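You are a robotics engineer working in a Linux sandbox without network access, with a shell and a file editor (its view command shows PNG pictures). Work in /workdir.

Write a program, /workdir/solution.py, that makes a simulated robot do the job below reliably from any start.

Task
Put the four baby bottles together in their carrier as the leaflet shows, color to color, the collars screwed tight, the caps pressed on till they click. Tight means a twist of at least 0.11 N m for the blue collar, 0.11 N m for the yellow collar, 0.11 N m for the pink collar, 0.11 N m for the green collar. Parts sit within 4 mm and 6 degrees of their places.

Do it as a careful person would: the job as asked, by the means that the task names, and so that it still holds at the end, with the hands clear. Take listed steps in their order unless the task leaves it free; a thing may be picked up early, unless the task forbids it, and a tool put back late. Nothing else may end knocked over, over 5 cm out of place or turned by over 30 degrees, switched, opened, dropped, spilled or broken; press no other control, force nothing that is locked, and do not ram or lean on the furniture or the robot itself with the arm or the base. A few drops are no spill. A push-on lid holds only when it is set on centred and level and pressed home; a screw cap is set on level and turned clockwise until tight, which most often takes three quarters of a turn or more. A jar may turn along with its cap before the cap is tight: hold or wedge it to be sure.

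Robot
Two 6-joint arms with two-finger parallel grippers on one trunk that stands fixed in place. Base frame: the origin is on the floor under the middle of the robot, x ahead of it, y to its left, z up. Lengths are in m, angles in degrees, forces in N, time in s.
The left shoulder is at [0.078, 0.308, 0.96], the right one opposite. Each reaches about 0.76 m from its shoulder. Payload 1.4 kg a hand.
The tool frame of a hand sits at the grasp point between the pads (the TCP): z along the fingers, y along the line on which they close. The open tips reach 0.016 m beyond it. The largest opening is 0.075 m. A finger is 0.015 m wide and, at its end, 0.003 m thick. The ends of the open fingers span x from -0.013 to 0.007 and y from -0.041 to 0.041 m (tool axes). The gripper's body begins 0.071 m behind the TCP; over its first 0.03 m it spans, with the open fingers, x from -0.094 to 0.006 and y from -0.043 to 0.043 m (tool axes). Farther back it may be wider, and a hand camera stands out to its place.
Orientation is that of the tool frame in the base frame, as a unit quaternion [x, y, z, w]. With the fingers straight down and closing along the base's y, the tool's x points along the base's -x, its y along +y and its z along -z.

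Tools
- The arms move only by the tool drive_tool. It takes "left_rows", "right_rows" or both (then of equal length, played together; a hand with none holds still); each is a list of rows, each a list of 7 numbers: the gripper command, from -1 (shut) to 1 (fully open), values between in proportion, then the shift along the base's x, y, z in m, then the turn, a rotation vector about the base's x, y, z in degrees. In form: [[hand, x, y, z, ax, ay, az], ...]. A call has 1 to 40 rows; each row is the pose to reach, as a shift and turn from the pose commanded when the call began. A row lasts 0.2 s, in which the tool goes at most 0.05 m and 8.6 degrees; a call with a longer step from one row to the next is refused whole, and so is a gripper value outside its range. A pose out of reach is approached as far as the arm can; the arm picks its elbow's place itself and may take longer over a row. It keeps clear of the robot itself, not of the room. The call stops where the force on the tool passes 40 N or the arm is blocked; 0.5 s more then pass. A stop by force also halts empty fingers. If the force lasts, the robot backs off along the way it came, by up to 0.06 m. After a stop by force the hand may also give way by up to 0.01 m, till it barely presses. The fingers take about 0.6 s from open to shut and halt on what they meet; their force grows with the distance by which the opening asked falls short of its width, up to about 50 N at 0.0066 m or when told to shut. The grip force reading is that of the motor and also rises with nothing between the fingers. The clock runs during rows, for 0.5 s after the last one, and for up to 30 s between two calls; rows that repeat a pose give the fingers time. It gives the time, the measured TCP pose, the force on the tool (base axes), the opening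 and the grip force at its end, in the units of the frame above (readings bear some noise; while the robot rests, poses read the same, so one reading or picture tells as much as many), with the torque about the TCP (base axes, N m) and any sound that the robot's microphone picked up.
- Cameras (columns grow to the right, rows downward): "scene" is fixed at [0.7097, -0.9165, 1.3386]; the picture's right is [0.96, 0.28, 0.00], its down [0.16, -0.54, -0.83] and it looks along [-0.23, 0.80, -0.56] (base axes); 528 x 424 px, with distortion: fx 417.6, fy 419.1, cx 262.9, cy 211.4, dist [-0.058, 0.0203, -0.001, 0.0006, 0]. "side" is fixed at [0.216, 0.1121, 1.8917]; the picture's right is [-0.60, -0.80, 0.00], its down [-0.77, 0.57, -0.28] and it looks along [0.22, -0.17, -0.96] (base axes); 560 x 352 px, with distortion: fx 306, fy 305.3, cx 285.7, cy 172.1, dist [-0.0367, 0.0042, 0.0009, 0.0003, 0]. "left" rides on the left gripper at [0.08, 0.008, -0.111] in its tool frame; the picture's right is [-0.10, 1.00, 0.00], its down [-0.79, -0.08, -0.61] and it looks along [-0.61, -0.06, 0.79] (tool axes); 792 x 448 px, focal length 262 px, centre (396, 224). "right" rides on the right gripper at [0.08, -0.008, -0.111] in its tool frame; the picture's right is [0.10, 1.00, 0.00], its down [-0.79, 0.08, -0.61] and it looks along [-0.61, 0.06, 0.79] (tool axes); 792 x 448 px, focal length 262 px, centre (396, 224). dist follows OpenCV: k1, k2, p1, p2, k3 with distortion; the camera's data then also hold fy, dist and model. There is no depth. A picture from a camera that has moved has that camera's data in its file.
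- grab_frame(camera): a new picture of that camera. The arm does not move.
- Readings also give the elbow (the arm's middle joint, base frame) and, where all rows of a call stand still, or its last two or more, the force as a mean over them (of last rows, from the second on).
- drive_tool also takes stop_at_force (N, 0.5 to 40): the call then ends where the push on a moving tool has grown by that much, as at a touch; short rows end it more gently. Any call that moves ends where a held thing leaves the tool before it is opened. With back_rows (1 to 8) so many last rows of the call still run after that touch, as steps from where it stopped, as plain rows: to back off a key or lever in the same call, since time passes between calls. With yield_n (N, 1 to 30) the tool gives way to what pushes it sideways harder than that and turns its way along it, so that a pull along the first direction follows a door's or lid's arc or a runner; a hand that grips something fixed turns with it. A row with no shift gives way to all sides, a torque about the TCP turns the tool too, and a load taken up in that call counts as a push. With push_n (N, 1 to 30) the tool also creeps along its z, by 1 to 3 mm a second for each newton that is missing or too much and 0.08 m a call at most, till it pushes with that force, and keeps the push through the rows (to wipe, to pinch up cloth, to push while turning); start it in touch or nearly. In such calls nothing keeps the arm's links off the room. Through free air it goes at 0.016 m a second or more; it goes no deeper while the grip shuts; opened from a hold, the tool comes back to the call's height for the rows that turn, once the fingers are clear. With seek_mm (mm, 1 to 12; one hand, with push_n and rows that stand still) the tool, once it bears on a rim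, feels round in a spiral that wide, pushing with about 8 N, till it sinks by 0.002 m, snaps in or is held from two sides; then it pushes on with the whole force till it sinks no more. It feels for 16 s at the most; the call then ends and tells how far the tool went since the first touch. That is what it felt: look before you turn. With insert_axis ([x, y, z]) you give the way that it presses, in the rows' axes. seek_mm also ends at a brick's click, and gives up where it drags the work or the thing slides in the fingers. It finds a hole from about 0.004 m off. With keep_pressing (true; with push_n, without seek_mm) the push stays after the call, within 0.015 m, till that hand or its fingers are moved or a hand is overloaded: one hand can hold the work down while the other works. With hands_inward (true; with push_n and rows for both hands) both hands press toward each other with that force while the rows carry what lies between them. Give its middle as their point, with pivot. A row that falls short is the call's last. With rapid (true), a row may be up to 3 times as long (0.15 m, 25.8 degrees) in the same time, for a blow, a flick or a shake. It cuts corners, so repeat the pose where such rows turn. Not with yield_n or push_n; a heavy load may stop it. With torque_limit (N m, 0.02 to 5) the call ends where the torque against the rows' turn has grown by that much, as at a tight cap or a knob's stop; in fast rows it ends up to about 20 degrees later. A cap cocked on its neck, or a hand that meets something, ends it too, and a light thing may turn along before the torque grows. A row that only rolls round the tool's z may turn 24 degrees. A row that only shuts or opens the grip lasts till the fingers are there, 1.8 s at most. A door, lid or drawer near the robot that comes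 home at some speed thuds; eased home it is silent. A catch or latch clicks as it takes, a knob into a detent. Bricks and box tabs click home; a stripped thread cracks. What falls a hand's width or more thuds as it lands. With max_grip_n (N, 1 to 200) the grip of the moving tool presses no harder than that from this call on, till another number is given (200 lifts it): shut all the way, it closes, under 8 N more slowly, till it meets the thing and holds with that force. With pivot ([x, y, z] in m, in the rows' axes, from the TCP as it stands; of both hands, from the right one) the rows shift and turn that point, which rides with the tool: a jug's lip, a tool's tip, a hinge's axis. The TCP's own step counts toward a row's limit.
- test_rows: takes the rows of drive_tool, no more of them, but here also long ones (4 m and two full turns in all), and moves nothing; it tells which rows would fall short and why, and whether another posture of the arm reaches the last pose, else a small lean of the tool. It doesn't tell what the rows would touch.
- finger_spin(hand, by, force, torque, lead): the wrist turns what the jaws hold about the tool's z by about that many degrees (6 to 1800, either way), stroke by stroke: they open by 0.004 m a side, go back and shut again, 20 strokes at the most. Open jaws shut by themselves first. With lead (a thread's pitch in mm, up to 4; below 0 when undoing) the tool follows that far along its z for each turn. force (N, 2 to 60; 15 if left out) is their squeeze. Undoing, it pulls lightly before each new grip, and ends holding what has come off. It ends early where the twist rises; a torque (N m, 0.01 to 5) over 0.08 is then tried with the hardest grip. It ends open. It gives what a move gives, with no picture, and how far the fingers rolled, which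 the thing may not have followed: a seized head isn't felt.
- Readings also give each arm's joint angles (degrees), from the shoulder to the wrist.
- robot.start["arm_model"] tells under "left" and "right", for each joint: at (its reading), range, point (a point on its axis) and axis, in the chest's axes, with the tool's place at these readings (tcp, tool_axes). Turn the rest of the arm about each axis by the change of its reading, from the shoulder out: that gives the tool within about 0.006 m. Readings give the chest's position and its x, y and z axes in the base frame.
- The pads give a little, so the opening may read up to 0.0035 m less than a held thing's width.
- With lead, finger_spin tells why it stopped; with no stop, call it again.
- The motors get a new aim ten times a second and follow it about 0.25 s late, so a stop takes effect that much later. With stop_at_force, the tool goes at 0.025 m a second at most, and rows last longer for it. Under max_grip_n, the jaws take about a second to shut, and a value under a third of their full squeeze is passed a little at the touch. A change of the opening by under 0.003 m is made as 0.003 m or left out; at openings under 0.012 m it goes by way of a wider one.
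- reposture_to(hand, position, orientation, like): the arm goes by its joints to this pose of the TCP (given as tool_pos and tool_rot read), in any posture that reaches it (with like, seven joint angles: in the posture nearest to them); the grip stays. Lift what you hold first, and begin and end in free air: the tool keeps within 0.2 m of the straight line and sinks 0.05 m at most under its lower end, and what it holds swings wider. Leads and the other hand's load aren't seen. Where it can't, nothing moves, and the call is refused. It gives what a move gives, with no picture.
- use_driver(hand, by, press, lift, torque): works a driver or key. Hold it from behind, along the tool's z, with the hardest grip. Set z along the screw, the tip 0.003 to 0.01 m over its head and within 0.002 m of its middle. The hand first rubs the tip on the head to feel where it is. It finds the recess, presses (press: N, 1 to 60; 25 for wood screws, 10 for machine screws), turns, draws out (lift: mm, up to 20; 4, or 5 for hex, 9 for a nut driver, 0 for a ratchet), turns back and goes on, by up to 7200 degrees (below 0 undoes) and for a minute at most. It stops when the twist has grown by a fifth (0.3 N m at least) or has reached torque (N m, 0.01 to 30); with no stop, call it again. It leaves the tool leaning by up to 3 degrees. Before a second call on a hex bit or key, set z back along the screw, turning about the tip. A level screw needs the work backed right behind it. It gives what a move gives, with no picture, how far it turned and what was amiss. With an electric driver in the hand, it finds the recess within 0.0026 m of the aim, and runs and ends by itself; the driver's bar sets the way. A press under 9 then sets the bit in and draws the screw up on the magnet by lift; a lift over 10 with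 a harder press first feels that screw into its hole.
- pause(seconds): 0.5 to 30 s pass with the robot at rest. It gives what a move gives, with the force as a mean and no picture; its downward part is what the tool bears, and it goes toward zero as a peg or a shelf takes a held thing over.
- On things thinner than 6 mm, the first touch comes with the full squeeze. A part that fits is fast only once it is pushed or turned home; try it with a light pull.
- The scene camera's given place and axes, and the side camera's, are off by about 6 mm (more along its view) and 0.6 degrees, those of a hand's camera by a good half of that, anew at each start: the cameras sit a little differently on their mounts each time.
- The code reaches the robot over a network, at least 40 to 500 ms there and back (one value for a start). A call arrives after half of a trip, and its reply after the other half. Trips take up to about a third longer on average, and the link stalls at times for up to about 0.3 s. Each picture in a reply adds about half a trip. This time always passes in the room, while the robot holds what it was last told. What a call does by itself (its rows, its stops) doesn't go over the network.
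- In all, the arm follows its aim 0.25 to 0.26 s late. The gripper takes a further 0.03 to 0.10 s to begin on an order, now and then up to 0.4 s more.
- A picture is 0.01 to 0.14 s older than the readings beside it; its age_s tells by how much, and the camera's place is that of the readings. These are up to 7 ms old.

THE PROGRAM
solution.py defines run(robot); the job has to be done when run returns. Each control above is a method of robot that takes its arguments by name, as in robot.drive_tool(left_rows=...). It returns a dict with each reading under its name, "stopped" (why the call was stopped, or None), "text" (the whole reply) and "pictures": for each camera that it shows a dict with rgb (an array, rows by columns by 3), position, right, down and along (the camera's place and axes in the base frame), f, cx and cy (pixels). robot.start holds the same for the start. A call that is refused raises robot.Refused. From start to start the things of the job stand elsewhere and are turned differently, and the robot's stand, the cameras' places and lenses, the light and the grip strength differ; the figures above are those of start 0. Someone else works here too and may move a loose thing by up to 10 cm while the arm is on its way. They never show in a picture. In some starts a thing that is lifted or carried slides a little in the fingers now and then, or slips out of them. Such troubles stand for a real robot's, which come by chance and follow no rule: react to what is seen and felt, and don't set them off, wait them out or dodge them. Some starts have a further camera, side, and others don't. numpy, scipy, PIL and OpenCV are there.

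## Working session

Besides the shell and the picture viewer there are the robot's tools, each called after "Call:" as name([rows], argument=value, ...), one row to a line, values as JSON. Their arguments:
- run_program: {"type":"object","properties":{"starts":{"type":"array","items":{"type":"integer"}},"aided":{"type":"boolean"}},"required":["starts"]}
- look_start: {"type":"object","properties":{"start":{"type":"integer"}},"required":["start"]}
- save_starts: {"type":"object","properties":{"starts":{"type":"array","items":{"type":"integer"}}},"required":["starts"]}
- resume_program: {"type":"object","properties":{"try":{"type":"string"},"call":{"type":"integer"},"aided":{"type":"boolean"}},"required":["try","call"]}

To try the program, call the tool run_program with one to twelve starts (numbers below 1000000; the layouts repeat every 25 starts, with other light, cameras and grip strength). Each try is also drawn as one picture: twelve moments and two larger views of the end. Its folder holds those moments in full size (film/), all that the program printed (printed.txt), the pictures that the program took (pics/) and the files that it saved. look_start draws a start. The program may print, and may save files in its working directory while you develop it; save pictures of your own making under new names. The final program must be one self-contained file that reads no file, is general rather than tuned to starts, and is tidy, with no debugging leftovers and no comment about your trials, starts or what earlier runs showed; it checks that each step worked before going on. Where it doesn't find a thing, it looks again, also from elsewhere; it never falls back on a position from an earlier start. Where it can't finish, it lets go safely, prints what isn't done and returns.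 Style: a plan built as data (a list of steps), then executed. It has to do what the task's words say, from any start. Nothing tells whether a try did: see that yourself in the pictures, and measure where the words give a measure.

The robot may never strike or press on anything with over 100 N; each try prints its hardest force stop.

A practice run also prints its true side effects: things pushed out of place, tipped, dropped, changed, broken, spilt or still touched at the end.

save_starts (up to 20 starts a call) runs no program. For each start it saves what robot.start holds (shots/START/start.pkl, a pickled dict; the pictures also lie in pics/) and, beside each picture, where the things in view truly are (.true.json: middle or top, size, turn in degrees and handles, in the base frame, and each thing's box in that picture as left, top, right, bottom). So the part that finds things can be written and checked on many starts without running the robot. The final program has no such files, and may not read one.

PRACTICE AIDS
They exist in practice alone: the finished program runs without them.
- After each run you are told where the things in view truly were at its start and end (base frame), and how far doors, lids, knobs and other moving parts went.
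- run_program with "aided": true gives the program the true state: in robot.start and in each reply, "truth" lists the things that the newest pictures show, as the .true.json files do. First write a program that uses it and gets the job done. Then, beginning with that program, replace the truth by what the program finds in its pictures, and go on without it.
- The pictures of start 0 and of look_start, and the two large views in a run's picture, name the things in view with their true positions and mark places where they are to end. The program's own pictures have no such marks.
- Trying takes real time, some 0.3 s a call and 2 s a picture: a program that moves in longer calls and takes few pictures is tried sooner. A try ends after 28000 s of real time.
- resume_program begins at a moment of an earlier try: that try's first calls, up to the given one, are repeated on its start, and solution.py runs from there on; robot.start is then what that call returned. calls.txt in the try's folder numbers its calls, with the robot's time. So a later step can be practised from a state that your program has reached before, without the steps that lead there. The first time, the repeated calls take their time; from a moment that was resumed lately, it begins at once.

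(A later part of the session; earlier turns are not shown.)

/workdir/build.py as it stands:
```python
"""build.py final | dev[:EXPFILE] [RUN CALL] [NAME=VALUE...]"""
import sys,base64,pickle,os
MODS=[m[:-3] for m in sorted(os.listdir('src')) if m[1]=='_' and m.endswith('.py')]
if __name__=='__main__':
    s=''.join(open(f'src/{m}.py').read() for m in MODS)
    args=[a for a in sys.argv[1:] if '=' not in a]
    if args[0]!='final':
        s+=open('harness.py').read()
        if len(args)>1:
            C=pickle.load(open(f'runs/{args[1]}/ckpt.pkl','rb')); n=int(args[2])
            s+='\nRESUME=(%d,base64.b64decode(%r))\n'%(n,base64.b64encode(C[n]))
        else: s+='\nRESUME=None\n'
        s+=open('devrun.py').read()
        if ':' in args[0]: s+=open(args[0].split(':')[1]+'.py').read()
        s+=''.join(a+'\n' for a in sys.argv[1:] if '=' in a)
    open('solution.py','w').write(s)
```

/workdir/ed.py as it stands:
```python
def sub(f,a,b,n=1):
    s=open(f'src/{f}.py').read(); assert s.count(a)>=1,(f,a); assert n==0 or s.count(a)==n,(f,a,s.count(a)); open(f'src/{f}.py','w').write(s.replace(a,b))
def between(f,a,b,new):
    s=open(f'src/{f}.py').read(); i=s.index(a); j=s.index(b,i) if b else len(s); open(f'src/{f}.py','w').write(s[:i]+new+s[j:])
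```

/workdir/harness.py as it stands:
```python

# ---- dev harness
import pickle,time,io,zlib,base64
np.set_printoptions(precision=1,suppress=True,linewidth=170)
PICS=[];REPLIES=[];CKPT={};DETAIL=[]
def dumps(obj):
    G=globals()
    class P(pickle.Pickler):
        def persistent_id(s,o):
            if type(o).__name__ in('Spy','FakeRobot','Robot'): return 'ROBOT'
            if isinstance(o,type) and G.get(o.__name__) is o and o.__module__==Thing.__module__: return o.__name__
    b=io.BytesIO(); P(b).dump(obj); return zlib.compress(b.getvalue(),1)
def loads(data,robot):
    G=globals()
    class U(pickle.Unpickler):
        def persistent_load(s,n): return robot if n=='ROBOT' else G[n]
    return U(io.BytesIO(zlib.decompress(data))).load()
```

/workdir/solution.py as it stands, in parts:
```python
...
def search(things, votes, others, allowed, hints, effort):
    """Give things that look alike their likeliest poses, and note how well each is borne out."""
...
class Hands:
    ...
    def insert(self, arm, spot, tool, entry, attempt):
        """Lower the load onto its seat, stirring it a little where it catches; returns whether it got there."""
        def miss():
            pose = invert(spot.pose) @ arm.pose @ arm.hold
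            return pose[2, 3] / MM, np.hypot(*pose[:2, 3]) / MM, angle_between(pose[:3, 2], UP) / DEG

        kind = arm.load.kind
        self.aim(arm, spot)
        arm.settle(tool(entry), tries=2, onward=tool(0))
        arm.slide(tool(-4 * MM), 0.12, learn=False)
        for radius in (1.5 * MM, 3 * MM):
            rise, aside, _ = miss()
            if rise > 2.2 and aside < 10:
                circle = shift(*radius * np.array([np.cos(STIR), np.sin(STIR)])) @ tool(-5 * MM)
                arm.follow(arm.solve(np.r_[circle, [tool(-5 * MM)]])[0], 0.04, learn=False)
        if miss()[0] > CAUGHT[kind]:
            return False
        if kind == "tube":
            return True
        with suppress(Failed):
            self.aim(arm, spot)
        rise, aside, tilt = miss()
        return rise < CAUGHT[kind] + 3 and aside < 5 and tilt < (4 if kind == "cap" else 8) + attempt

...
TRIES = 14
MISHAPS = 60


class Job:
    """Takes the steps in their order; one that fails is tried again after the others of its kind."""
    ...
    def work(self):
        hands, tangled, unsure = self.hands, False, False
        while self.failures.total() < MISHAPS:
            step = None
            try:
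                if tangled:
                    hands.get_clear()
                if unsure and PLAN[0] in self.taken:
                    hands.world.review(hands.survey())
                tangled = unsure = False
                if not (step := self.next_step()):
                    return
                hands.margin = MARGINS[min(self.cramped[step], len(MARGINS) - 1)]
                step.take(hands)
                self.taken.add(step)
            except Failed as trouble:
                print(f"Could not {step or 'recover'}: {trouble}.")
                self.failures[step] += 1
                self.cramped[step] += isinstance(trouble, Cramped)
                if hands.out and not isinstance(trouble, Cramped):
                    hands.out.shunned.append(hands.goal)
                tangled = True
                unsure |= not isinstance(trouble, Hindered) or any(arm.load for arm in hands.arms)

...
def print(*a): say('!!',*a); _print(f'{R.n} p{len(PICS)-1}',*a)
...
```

View /workdir/tmp/e.png

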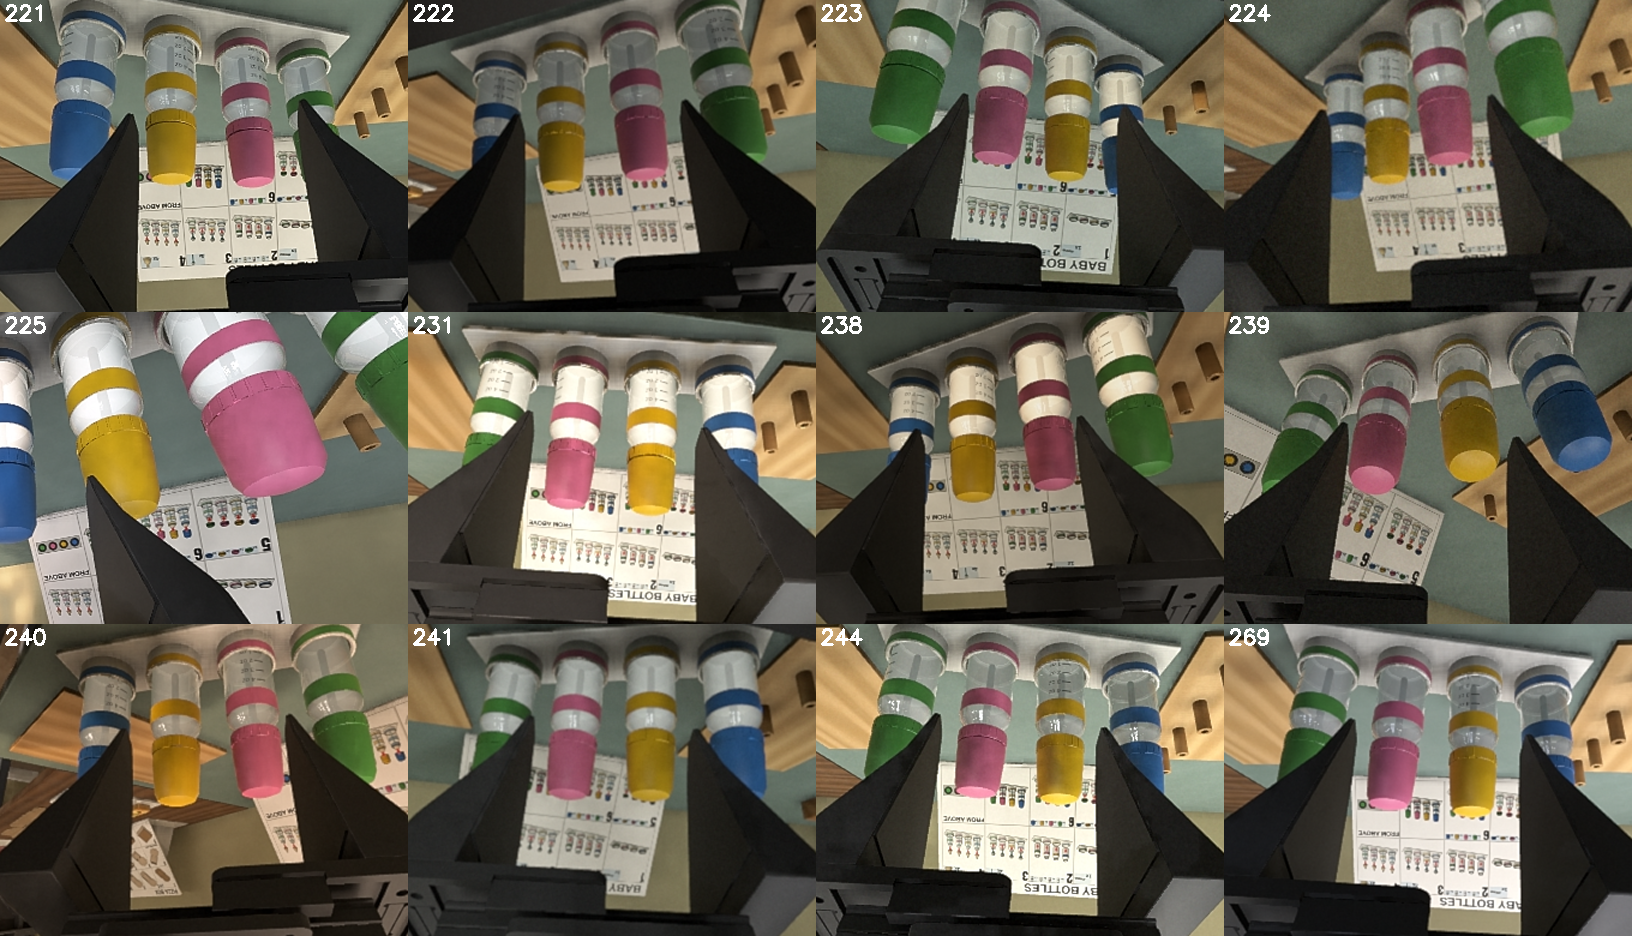

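```bash
cd /workdir; cat src/c_calib.py src/e_fit.py
```

```text
# ---------------------------------------------------------------- self-calibration from the survey

ARM_PRIOR = np.r_[np.array([0.4, 0.4, 0.6, 3, 1.5, 2]) * DEG,
                  np.repeat([3.2 * MM, 0.25 * DEG, 1 * MM, 0.25 * DEG], 3)]
VIEW_PRIOR = np.repeat([0.2 * MM, 0.05 * DEG], 3)


def keypoints(view):
    """Pixels, descriptors and pixel noise of features, found in a stereographic projection."""
    def to_pixels(points):
        flat = (points - [460, 324]) / 420
        widening = 1 / np.maximum(1 - (flat ** 2).sum(-1, keepdims=True) / 4, 0.05)
        return flat * widening * view.focal + view.centre

    lookup = to_pixels(np.stack(np.meshgrid(np.arange(920), np.arange(648)), -1)).astype(np.float32)
    grey = cv2.remap(cv2.cvtColor(view.rgb, cv2.COLOR_RGB2GRAY), lookup, None, cv2.INTER_CUBIC,
                     borderMode=cv2.BORDER_REPLICATE)
    free = cv2.remap(1 - own_hand_mask(view, margin=14), lookup, None, cv2.INTER_NEAREST)
    sift = cv2.SIFT_create(1800, contrastThreshold=0.01, enable_precise_upscale=True)
    points, words = sift.detectAndCompute(grey, cv2.erode(free, np.ones((5, 5))))
    if len(points) < 2:
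        return np.zeros((2, 2)), np.zeros((2, 128), np.float32), np.ones(2)
    return (to_pixels(np.array([p.pt for p in points])), np.sqrt(words / words.sum(1, keepdims=True)),
            np.array([np.hypot(0.4, 0.06 * p.size) for p in points]))


def matching(view_a, keys_a, view_b, keys_b):
    """Index pairs of features that look alike and agree on one motion between the views."""
    alike = keys_a[1] @ keys_b[1].T
    a, b = np.arange(len(alike)), alike.argmax(1)
    best, mutual = alike[a, b], alike.argmax(0)[b] == a
    alike[a, b] = 0
    keep = mutual & (1 - best < 0.6 * (1 - alike.max(1)))
    a, b = a[keep], b[keep]
    across = unit(np.cross(view_a.rays(keys_a[0][a]), view_b.eye - view_a.eye))
    keep = np.abs((across * view_b.rays(keys_b[0][b])).sum(1)) < 0.3
    a, b = a[keep], b[keep]
    if len(a) < 14:
        return []
    inliers = cv2.findEssentialMat((keys_a[0][a] - view_a.centre) / view_a.focal,
                                   (keys_b[0][b] - view_b.centre) / view_b.focal,
                                   np.eye(3), cv2.RANSAC, 0.99, 1.0 / view_a.focal)[1]
    if inliers is None or inliers.sum() < 12:
        return []
    return zip(a[inliers[:, 0] > 0], b[inliers[:, 0] > 0])


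def nearest_point(eyes, rays):
    """The point nearest to a bundle of rays."""
    across = np.eye(3) - rays[:, :, None] * rays[:, None, :]
    return np.linalg.solve(across.sum(0) + 1e-9 * np.eye(3), np.einsum("nij,nj->i", across, eyes))


def feature_tracks(views):
    """Scene points, and their sightings as rows of view, point, column, row and noise."""
    keys = [keypoints(view) for view in views]
    groups = DisjointSet()
    for i, j in combinations(range(len(views)), 2):
        for a, b in matching(views[i], keys[i], views[j], keys[j]):
            groups.add((i, a))
            groups.add((j, b))
            groups.merge((i, a), (j, b))
    points, sightings = [], []
    for track in map(sorted, groups.subsets()):
        eyes = np.array([views[i].eye for i, _ in track])
        rays = np.array([views[i].rays(keys[i][0][k]) for i, k in track])
        if len(dict(track)) < len(track) or (rays @ rays.T).min() > np.cos(8 * DEG):
            continue
        point = nearest_point(eyes, rays)
        if ((point - eyes) * rays).sum(1).min() > 0.08 and point[0] > 0.15 and point @ point < 6:
            sightings += [(i, len(points), *keys[i][0][k], keys[i][2][k]) for i, k in track]
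            points.append(point)
    if len(points) < 100:
        raise Failed("the survey shows too little to calibrate the arms")
    return np.array(points), np.array(sightings)


def pose_sensitivity(view):
    """Shift and turn of a camera for each of its arm's errors (see Arm.set_errors)."""
    arm = view.arm
    points, axes = joint_lines(arm.root, view.angles + arm.offset)
    middle_points, middle_axes = joint_lines(arm.root, arm.middle_angles + arm.offset)
    moves = np.cross(axes, view.eye - points) - np.cross(middle_axes, arm.middle - middle_points)
    foot = np.eye(6)
    foot[:3, 3:] = -skew(view.eye - arm.middle)
    return np.c_[np.c_[moves, axes].T, np.kron(np.eye(2), view.pose[:3, :3]), foot]


def pixel_sensitivity(poses, points):
    """Points in the picture plane, and their change with a shift of the points."""
    local = np.einsum("...ji,...j->...i", poses[..., :3, :3], points - poses[..., :3, 3])
    depth = np.maximum(local[..., 2:], 0.01)
    flat = local[..., :2] / depth
    slopes = np.concatenate([np.broadcast_to(np.eye(2), flat.shape + (2,)), -flat[..., None]], -1)
    return flat, slopes / depth[..., None] @ np.swapaxes(poses[..., :3, :3], -1, -2)


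def calibrate(arms, views):
    """Bundle adjustment for the arms' joint offsets, camera mounts and feet; returns the scene points."""
    points, sightings = feature_tracks(views)
    seen_in, seen = sightings[:, 0].astype(int), sightings[:, 1].astype(int)
    focal = np.array([view.focal for view in views])[seen_in, None]
    target = (sightings[:, 2:4] - np.array([view.centre for view in views])[seen_in]) / focal
    count, shared = len(views), 18 * len(arms)
    prior = np.r_[np.tile(ARM_PRIOR, len(arms)), np.tile(VIEW_PRIOR, count)] ** -2.0
    values = np.zeros(len(prior))
    for step in range(45):
        basis = np.c_[np.zeros((6 * count, shared)), np.eye(6 * count)]
        for i, view in enumerate(views):
            first = 18 * arms.index(view.arm)
            basis[6 * i:6 * i + 6, first:first + 18] = pose_sensitivity(view)
        poses = np.array([view.pose for view in views])[seen_in]
        flat, by_point = pixel_sensitivity(poses, points[seen])
        miss = (flat - target) * focal / sightings[:, 4:]
        size = np.linalg.norm(miss, axis=1, keepdims=True)
        weight = 1 / np.sqrt(1 + (size / max(1.0, 30 * 0.8 ** step)) ** 2)
        miss, by_point = miss * weight, by_point * (weight * focal / sightings[:, 4:])[..., None]
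        by_pose = np.concatenate([-by_point, by_point @ skew(points[seen] - poses[:, :3, 3])], 2)
        point_block = np.tile(np.eye(3), (len(points), 1, 1))
        point_pull, pose_pull = np.zeros((len(points), 3)), np.zeros((count, 6))
        pose_block, mixed = np.zeros((count, 6, 6)), np.zeros((len(points), count, 6, 3))
        np.add.at(point_block, seen, by_point.transpose(0, 2, 1) @ by_point)
        np.add.at(pose_block, seen_in, by_pose.transpose(0, 2, 1) @ by_pose)
        np.add.at(point_pull, seen, np.einsum("nki,nk->ni", by_point, miss))
        np.add.at(pose_pull, seen_in, np.einsum("nki,nk->ni", by_pose, miss))
        mixed[seen, seen_in] = by_pose.transpose(0, 2, 1) @ by_point
        mixed, spread = mixed.reshape(len(points), -1, 3), np.linalg.inv(point_block)
        carried = mixed @ spread
        normal = block_diag(*pose_block) - np.tensordot(carried, mixed, ([0, 2], [0, 2]))
        pull = pose_pull.ravel() - np.einsum("nij,nj->i", carried, point_pull)
        normal = basis.T @ normal @ basis + np.diag(prior)
        change = -np.linalg.solve(normal, basis.T @ pull + prior * values)
        points -= np.einsum("nij,nj->ni", spread, point_pull + (basis @ change) @ mixed)
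        values += change
        for arm, own in zip(arms, values[:shared].reshape(-1, 18)):
            arm.set_errors(own)
        for view, own in zip(views, values[shared:].reshape(-1, 6)):
            view.pose = nudged(view.arm.camera_at(view.angles), own[:3], own[3:])
    if np.median(size) > 1.5:
        raise Failed("the arms' calibration does not fit the survey")
    return points[np.bincount(seen, size[:, 0] < 1.5, len(points)) >= 3]


# ---------------------------------------------------------------- fitting shapes to edges

EDGE_COLOURS = np.array([[0.25, 0.4, 0.15], [0.9, -0.9, 0], [0.35, 0.35, -0.7]], np.float32)


def sample(image, pixels):
    """Interpolated values of a picture at pixels of shape (n, m, 2)."""
    return cv2.remap(image, pixels.astype(np.float32), None, cv2.INTER_LINEAR,
                     borderMode=cv2.BORDER_REPLICATE)


def blocked(thing, eye, points, margin):
    """Whether a thing lies between an eye and the points."""
    hidden = np.zeros(len(points), bool)
    back = invert(thing.pose)
    points = apply(back, points)
    rays = unit(apply(back, eye) - points)
    to_middle = thing.shape.middle - points
    nearest = (to_middle * rays).sum(1)
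    chord = (thing.shape.reach + 2 * MM) ** 2 - (to_middle ** 2).sum(1) + nearest ** 2
    chord = np.sqrt(np.maximum(chord, 0))
    near = np.flatnonzero((chord > 0) & (nearest + chord > 2 * MM))
    if len(near):
        first = np.maximum(nearest - chord, 2 * MM + 2 * max(margin, 0))[near]
        steps = first[:, None] + (nearest[near] + chord[near] - first)[:, None] * np.linspace(0, 1, 36) ** 1.4
        path = points[near, None] + rays[near, None] * steps[..., None]
        hidden[near] = thing.shape.distance(path).min(1) < margin
    return hidden


def in_sight(view, points, others=()):
    """Whether points lie in the picture, hidden neither by the hand nor by other things."""
    pixels = view.project(points)
    seen = (pixels > 4).all(1) & (pixels < 2 * view.centre - 4).all(1)
    seen[seen] = ~hand_hides(view, points[seen])
    for other in others:
        seen[seen] = ~blocked(other, view.eye, points[seen], 0.6 * MM)
    return seen


def in_the_way(view, thing, others):
    """The other things that may hide some of a thing."""
    ray = thing.middle - view.eye
    found = []
    for other in others:
        if other is not thing and other.pose is not None and other.kind != "board":
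            share = np.clip((other.middle - view.eye) @ ray / (ray @ ray), 0, 1)
            apart = np.linalg.norm(view.eye + share * ray - other.middle)
            if apart < other.shape.reach + share * thing.shape.reach:
                found.append(other)
    return found


def visible_contour(view, thing, others):
    """Points and directions (the thing's axes) of the edges that a view shows."""
    points, directions = thing.shape.contour(apply(invert(thing.pose), view.eye))
    world = apply(thing.pose, points)
    seen = in_sight(view, world, in_the_way(view, thing, others))
    seen[seen] = ~blocked(thing, view.eye, world[seen], -0.45 * MM)
    return points[seen], directions[seen]


def edge_offsets(view, pixels, normals, spread):
    """Distance along each normal to the likeliest edge, and that edge's contrast."""
    if "smooth" not in view.cache:
        view.cache["smooth"] = cv2.GaussianBlur(view.rgb, (0, 0), 0.6)
    half = int(2 * spread + 2.5)
    steps = np.arange(-half, half + 1)
    lines = pixels[:, None] + normals[:, None] * steps[:, None]
    sideways = 1.3 * normals[:, None, ::-1] * [1, -1]
    colours = sum(sample(view.cache["smooth"], lines + k * sideways).astype(np.float32)
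                  for k in (-1, 0, 1)) / 3
    contrast = np.linalg.norm((colours[:, 2:] - colours[:, :-2]) @ EDGE_COLOURS.T, axis=2)
    contrast /= colours.mean((1, 2))[:, None] + 25
    before, here, after = contrast[:, :-2], contrast[:, 1:-1], contrast[:, 2:]
    offsets = steps[2:-2] + 0.5 * (after - before) / np.maximum(2 * here - before - after, 1e-6)
    peaks = np.where((here >= before) & (here > after), here, 0)
    best = (np.sqrt(peaks) * np.exp(-0.5 * (offsets / spread) ** 2)).argmax(1)
    rows = np.arange(len(best))
    return offsets[rows, best].clip(-half, half), peaks[rows, best]


@dataclass
class Fit:
    """A fitted pose, the share of its edge points that the pictures bear out, and how many were in sight."""
    pose: np.ndarray
    support: float
    edges: int


def joint_contour(view, thing, riders, others):
    """The visible edges of a thing and of those that ride on it, in the thing's axes."""
    points, directions = [], []
    for member in [thing, *riders]:
        own, place = visible_contour(view, member, [thing, *riders, *others]), invert(thing.pose) @ member.pose
        points.append(apply(place, own[0]))
        directions.append(own[1] @ place[:3, :3].T)
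    return np.concatenate(points), np.concatenate(directions)


def fit_edges(thing, views, others, leeway, slack=3.0, rounds=8, riders=()):
    """Move a thing, with those that ride on it, until its edges lie on those in the pictures.

    leeway: how far its middle and its turn (base axes) may stray; slack: search range in pixels."""
    start, moved = thing.pose, Thing(thing.kind, thing.colour, thing.pose)
    others = [other for other in others if other is not thing and other not in riders]
    prior = np.linalg.inv(leeway) if np.ndim(leeway) == 2 else np.diag(np.asarray(leeway) ** -2.0)
    for k, spread in enumerate(np.geomspace(slack, 1.0, rounds)):
        if k % 3 == 0:
            carried = [replace(rider, pose=moved.pose @ invert(start) @ rider.pose) for rider in riders]
            contours = [joint_contour(view, moved, carried, others) for view in views]
        middle = moved.middle
        normal, backed, count = prior.copy(), 0.0, 0
        pull = -prior @ np.r_[middle - thing.middle, rotvec_of(moved.pose @ invert(start))]
        for view, (points, directions) in zip(views, contours):
            if not len(points):
                continue
            points = apply(moved.pose, points)
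            flat, slopes = pixel_sensitivity(view.pose, points)
            along = np.einsum("nij,nj->ni", slopes, directions @ moved.pose[:3, :3].T)
            across = unit(along)[:, ::-1] * [1, -1]
            offsets, contrast = edge_offsets(view, flat * view.focal + view.centre, across, spread)
            by_shift = np.einsum("ni,nij->nj", across, slopes) * view.focal
            rows = np.c_[by_shift, np.cross(points - middle, by_shift)]
            clear = contrast ** 2 / (contrast ** 2 + 0.06 ** 2)
            weight = clear / (1 + (offsets / (0.6 * spread)) ** 2)
            normal += (rows.T * weight) @ rows
            pull += rows.T @ (weight * offsets)
            backed += (clear * np.exp(-0.5 * (offsets / 0.8) ** 2)).sum()
            count += len(points)
        step = np.linalg.solve(normal, pull)
        moved.pose = shift(*(middle + step[:3])) @ pose_of((0, 0, 0), step[3:]) @ shift(*-middle) @ moved.pose
    return Fit(rigid(moved.pose), backed / max(count, 1), count)
```

```bash
cd /workdir; cat src/d_shapes.py; python build.py final; python - <<'EOF'
import ast,re
s=open('solution.py').read(); t=ast.parse(s)
print(len(s.split('\n')),'lines; long:',[i+1 for i,l in enumerate(s.split('\n')) if len(l)>120])
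names=[]
for n in ast.walk(t):
    if isinstance(n,(ast.FunctionDef,ast.ClassDef)): names.append(n.name)
    if isinstance(n,(ast.Import,ast.ImportFrom)): names+=[a.asname or a.name for a in n.names]
for n in t.body:
    if isinstance(n,ast.Assign):
        names+=[x.id for tg in n.targets for x in ast.walk(tg) if isinstance(x,ast.Name)]
print('used once:',[n for n in names if len(re.findall(r'\b'+re.escape(n)+r'\b',s))<2])
print([l for l in s.split('\n') if re.search(r'open\(|truth|pickle|print\(|trial[s]? show|start \d',l)])
EOF
```

```text
# ---------------------------------------------------------------- solid shapes

class Lathe:
    """A body of revolution about z. Its section runs from the bottom over the outside to the top,
    as rows of radius, height (mm) and whether that ring shows as an edge."""

    CELL = 0.5 * MM
    RIM = 0.065

    def __init__(self, section):
        section = np.array(section, float)
        self.corners, self.shows = section[:, :2] * MM, section[:, 2] > 0
        self.radius, self.height = self.corners.max(0)
        self.middle = np.array([0, 0, self.height / 2])
        self.reach = np.hypot(self.radius, self.height / 2)
        steps = np.roll(self.corners, -1, 0) - self.corners
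        self.normals = unit(steps[:, ::-1] * [1, -1])
        counts = np.ceil(np.linalg.norm(steps, axis=1) / (3 * MM)).astype(int)
        counts[(self.corners[:, 0] == 0) & (steps[:, 0] == 0)] = 0
        self.face = np.repeat(np.arange(len(steps)), counts)
        share = np.concatenate([(np.arange(n) + 0.5) / max(n, 1) for n in counts])
        self.skin = self.corners[self.face] + share[:, None] * steps[self.face]
        grid = np.stack(np.meshgrid(np.arange(0, self.radius + self.RIM, self.CELL),
                                    np.arange(-self.RIM, self.height + self.RIM, self.CELL),
                                    indexing="ij"), -1)
        offsets, steps = grid[:, :, None] - self.corners[counts > 0], steps[counts > 0]
        along = np.clip((offsets * steps).sum(-1) / (steps ** 2).sum(-1), 0, 1)
        self.field = np.linalg.norm(offsets - along[..., None] * steps, axis=-1).min(-1)
        inside = np.zeros(self.field.shape, np.uint8)
        polygon = (self.corners + [0, self.RIM])[:, ::-1] / self.CELL
        cv2.fillPoly(inside, [np.round(16 * polygon).astype(np.int32)], 1, shift=4)
        self.field[inside > 0] *= -1

    def distance(self, points):
        i = np.hypot(points[..., 0], points[..., 1]) / self.CELL + 0.5
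        j = (points[..., 2] + self.RIM) / self.CELL + 0.5
        rows, columns = self.field.shape
        return self.field[np.minimum(i, rows - 1).astype(int), np.clip(j, 0, columns - 1).astype(int)]

    @staticmethod
    def spun(section, angle):
        """Points of the section, turned about the axis."""
        return np.stack(np.broadcast_arrays(section[..., 0] * np.cos(angle),
                                            section[..., 0] * np.sin(angle), section[..., 1]), -1)

    @cache
    def surface(self, spacing):
        """Points spread over the surface, and their normals."""
        points, normals = [], []
        for k in range(0, len(self.skin), max(1, round(spacing / (3 * MM)))):
            angles = np.linspace(0, 2 * np.pi, int(6.3 * self.skin[k, 0] / spacing) + 2, endpoint=False) + k
            points.append(self.spun(self.skin[k], angles))
            normals.append(self.spun(self.normals[self.face[k]], angles))
        return np.concatenate(points), np.concatenate(normals)

    def contour(self, eye):
        """Points and directions of the edges and outlines that face an eye."""
        angle = np.linspace(0, 2 * np.pi, 40, endpoint=False)[:, None]
        rings = self.spun(self.corners, angle)
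        facing = [((eye - rings) * self.spun(normals, angle)).sum(-1) > 0
                  for normals in (self.normals, np.roll(self.normals, 1, 0))]
        shown = (facing[0] != facing[1]) | (facing[0] & self.shows)
        shown &= (self.corners[:, 0] > 10 * MM) | (np.arange(40)[:, None] % 2 == 0)
        rings = rings[shown & (self.corners[:, 0] > 0)]
        points, directions = [rings], [unit(np.cross(UP, rings))]
        normals = self.normals[self.face]
        cosine = ((self.skin - [0, eye[2]]) * normals).sum(1) / (
            normals[:, 0] * np.hypot(eye[0], eye[1]) + 1e-12)
        limb = np.abs(cosine) < 1
        for side in (-1, 1):
            angle = np.arctan2(eye[1], eye[0]) + side * np.arccos(cosine[limb])
            points.append(self.spun(self.skin[limb], angle))
            directions.append(self.spun(normals[limb, ::-1] * [-1, 1], angle))
        return np.concatenate(points), np.concatenate(directions)


class Tray:
    """A rectangular plate (mm) with a row of like bodies standing on it."""

    def __init__(self, size, body=None, places=()):
        self.half = np.array(size) * MM / 2
        self.body, self.places = body, np.reshape(places, (-1, 3)) * MM
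        self.middle = self.half * UP
        self.reach = np.linalg.norm(self.half)
        corners = np.array([[-1, -1, 2], [1, -1, 2], [1, 1, 2], [-1, 1, 2]]) * self.half
        steps = np.roll(corners, -1, 0) - corners
        counts = (np.linalg.norm(steps, axis=1) / (6 * MM)).astype(int)
        self.rim = np.concatenate([corner + step * (np.arange(n)[:, None] + 0.5) / n
                                   for corner, step, n in zip(corners, steps, counts)])
        self.along = np.repeat(unit(steps), counts, 0)

    def distance(self, points):
        beyond = np.abs(points - self.middle) - self.half
        out = np.linalg.norm(np.maximum(beyond, 0), axis=-1) + np.minimum(beyond.max(-1), 0)
        for place in self.places:
            out = np.minimum(out, self.body.distance(points - place))
        return out

    @cache
    def surface(self, spacing):
        x, y = (np.linspace(-h, h, int(2 * h / spacing) + 2) for h in self.half[:2] - 2 * MM)
        top = np.stack(np.meshgrid(x, y, 2 * self.half[2]), -1).reshape(-1, 3)
        points, normals = [top, self.rim], [np.tile(UP, (len(top), 1)), np.cross(self.along, UP)]
        for place in self.places:
            more = self.body.surface(min(spacing, 7 * MM))
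            points.append(more[0] + place)
            normals.append(more[1])
        return np.concatenate(points), np.concatenate(normals)

    def contour(self, eye):
        near = ((eye - self.rim) * np.cross(self.along, UP)).sum(1) > 0
        points, directions = [self.rim, self.rim[near] * [1, 1, 0]], [self.along, self.along[near]]
        for place in self.places:
            more = self.body.contour(eye - place)
            points.append(more[0] + place)
            directions.append(more[1])
        return np.concatenate(points), np.concatenate(directions)


WELL = Lathe([(27.5, 0, 0), (31.7, 0, 0), (31.7, 17, 1), (31.7, 27, 1), (31.5, 30, 1), (28.5, 30, 1), (27.5, 27, 0)])
SHAPES = {
    "bottle": Lathe([(0, 0, 0), (24.3, 0, 0), (25.9, 1.4, 1), (26.4, 67.6, 1), (26.4, 86.2, 1), (25.7, 90.3, 0),
                     (23.3, 96.4, 0), (18.7, 103.1, 0), (18.5, 117.7, 1), (16.2, 117.7, 1), (16.1, 20, 0), (0, 20, 0)]),
    "tube": Lathe([(0, 0, 0), (3.8, 0, 1), (3.8, 68.3, 0), (8.8, 79.7, 0), (14.3, 91.7, 0), (14.2, 99.2, 0),
                   (18, 99.3, 1), (18.1, 101.6, 1), (9.8, 101.6, 0), (9.8, 111.8, 1), (8, 114, 1), (0, 114, 0)]),
    "nipple": Lathe([(0, 0, 0), (17.8, 0, 1), (18.1, 2.5, 1), (13.9, 2.6, 1), (14.05, 10.2, 0), (12.7, 17.2, 0),
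                     (8.45, 23.5, 0), (5.4, 28.4, 0), (5.4, 37.6, 0), (3.5, 41, 0), (0, 42, 0)]),
    "collar": Lathe([(19.4, 0, 1), (24.25, 0, 1), (24.25, 12.2, 0), (21.3, 13.1, 0), (21.6, 17.1, 0), (21.1, 18.8, 1),
                     (14.2, 18.8, 1), (14.2, 17, 0), (19.4, 17, 0)]),
    "cap": Lathe([(21.8, 0, 1), (23.55, 0, 1), (22.75, 20, 0), (21.15, 40, 0), (19.1, 45.4, 0), (17.6, 47.6, 1),
                  (0, 50, 0), (0, 44, 0), (16.8, 42, 0)]),
    "well": WELL,
    "carrier": Tray((330, 90, 6), WELL, [(x, 0, 6) for x in (-123, -41, 41, 123)]),
    "board": Tray((320, 240, 9)),
    "leaflet": Tray((420, 300, 2)),
    "peg": Lathe([(0, 0, 0), (9, 0, 0), (9, 45, 1), (4.5, 45, 1), (4.5, 2, 0), (0, 2, 0)]),
}
PEG_PLACES = shift(np.array([-113, -38, 38, 113]) * MM, -74 * MM, 9 * MM)
PARTS = ("bottle", "tube", "nipple", "collar", "cap")


@dataclass(eq=False)
class Thing:
    """A part or a piece of the workplace, with its pose (origin at the middle of its foot)."""
    kind: str
    colour: str
    pose: np.ndarray = None
    worth: float = 0.0
    clicked: bool = False

    @property
    def shape(self):
        return SHAPES[self.kind]

    @property
    def middle(self):
        return apply(self.pose, self.shape.middle)

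    @property
    def tilt(self):
        return angle_between(self.pose[:3, 2], UP)

    def __str__(self):
        return f"{self.colour} {self.kind}"


# ---------------------------------------------------------------- the hand (tool axes)

def block(*levels):
    """Corners of a convex block, from levels of z, x from, x to, y from and y to (mm)."""
    return MM * np.array([(x, y, level[0]) for level in levels for x in level[1:3] for y in level[3:]])


FINGER = (block((16.5, -5.5, 6.3, 0, 2.5), (-12, -30, 6.3, 0, 8)),
          block((-12, -30, 6.3, 0, 8), (-38, -54, 6.3, 0, 19)),
          block((-38, -54, 6.3, 0, 19), (-52, -88, 6.3, 0, 24), (-70, -88, 6.3, 0, 24)))
PALM = (block((-62, -94, 6.3, -38, 38), (-88, -94, 6.3, -44, 44)),
        block((-88, -96, -14, -30, 30), (-195, -74, -14, -30, 30)))
BLOCK_PLANES = [np.unique(ConvexHull(corners).equations.round(6), axis=0) for corners in FINGER + PALM]


def hand_hides(view, points, margin=2 * MM):
    """Whether the hand lies between its own camera and the points."""
    eye, ends = view.arm.mount[:3, 3], apply(invert(view.tool), points)
    hidden = np.zeros(len(points), bool)
    for k, planes in enumerate(BLOCK_PLANES):
        for side in (-1, 1) if k < len(FINGER) else (1,):
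            normals = planes[:, :3] * [1, side, 1]
            room = margin - planes[:, 3] + planes[:, 1] * view.opening / 2 * (k < len(FINGER))
            room, rate = room - normals @ eye, (ends - eye) @ normals.T + 1e-12
            enter = np.where(rate < 0, room / rate, 0).max(1)
            hidden |= enter < np.where(rate > 0, room / rate, 1).min(1).clip(max=1)
    return hidden


def own_hand_mask(view, margin):
    """The pixels that the camera's own hand covers, and so many more around them."""
    mask = np.zeros(view.rgb.shape[:2], np.uint8)
    fingers = [(corners + [0, view.opening / 2, 0]) * [1, side, 1] for corners in FINGER for side in (-1, 1)]
    for corners in fingers + list(PALM):
        pixels = view.project(apply(view.tool, corners)).clip(-5000, 5000)
        cv2.fillConvexPoly(mask, cv2.convexHull(np.round(pixels).astype(np.int32)), 1)
    return cv2.dilate(mask, np.ones((2 * margin + 1, 2 * margin + 1), np.uint8))
2530 lines; long: []
used once: []
['                print(f"Could not {step or \'recover\'}: {trouble}.")', '        print("Not done: " + "; ".join(undone) + "." if undone else "All four bottles are put together.")']
```

```bash
cd /workdir; cat > p42.py <<'EOF'
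from ed import *
sub('k_run','MISHAPS = 60\n','''MISHAPS = 60
# A fit that has too little to go by ends in a ValueError, which calls for a new look like any other failure.
TROUBLES = (Failed, ValueError)
''')
sub('k_run','except Failed as trouble:','except TROUBLES as trouble:')
sub('k_run','with suppress(Failed):','with suppress(*TROUBLES):')
EOF
python p42.py; export OMP_NUM_THREADS=1; python dry.py 5 2>&1 | tail -1 | cut -c1-60,400-700; python build.py final; cp solution.py bak/final_038.py; rm -rf bak/src_038; cp -r src bak/src_038; md5sum solution.py; tail -32 solution.py
```

```text
L3 cpu25 t1210 calls451 looks151:  [ carR0.8/27° ->0.44,0.03° capR0.7/52° !!All four bottles are put together.!!
885af2a22cec1e5f66c29f3bc3ec132b  solution.py
                if tangled:
                    hands.get_clear()
                if unsure and PLAN[0] in self.taken:
                    hands.world.review(hands.survey())
                tangled = unsure = False
                if not (step := self.next_step()):
                    return
                hands.margin = MARGINS[min(self.cramped[step], len(MARGINS) - 1)]
                step.take(hands)
                self.taken.add(step)
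            except TROUBLES as trouble:
                print(f"Could not {step or 'recover'}: {trouble}.")
                self.failures[step] += 1
                self.cramped[step] += isinstance(trouble, Cramped)
                if hands.out and not isinstance(trouble, Cramped):
                    hands.out.shunned.append(hands.goal)
                tangled = True
                unsure |= not isinstance(trouble, Hindered) or any(arm.load for arm in hands.arms)

    def finish(self):
        """Let go, take the hands out of the way and tell what is not done."""
        for action in (self.hands.get_clear, self.hands.park):
            with suppress(*TROUBLES):
                action()
        undone = [str(step) for step in PLAN if not self.is_done(step)]
        print("Not done: " + "; ".join(undone) + "." if undone else "All four bottles are put together.")


def run(robot):
    job = Job(robot)
    job.work()
    job.finish()
```

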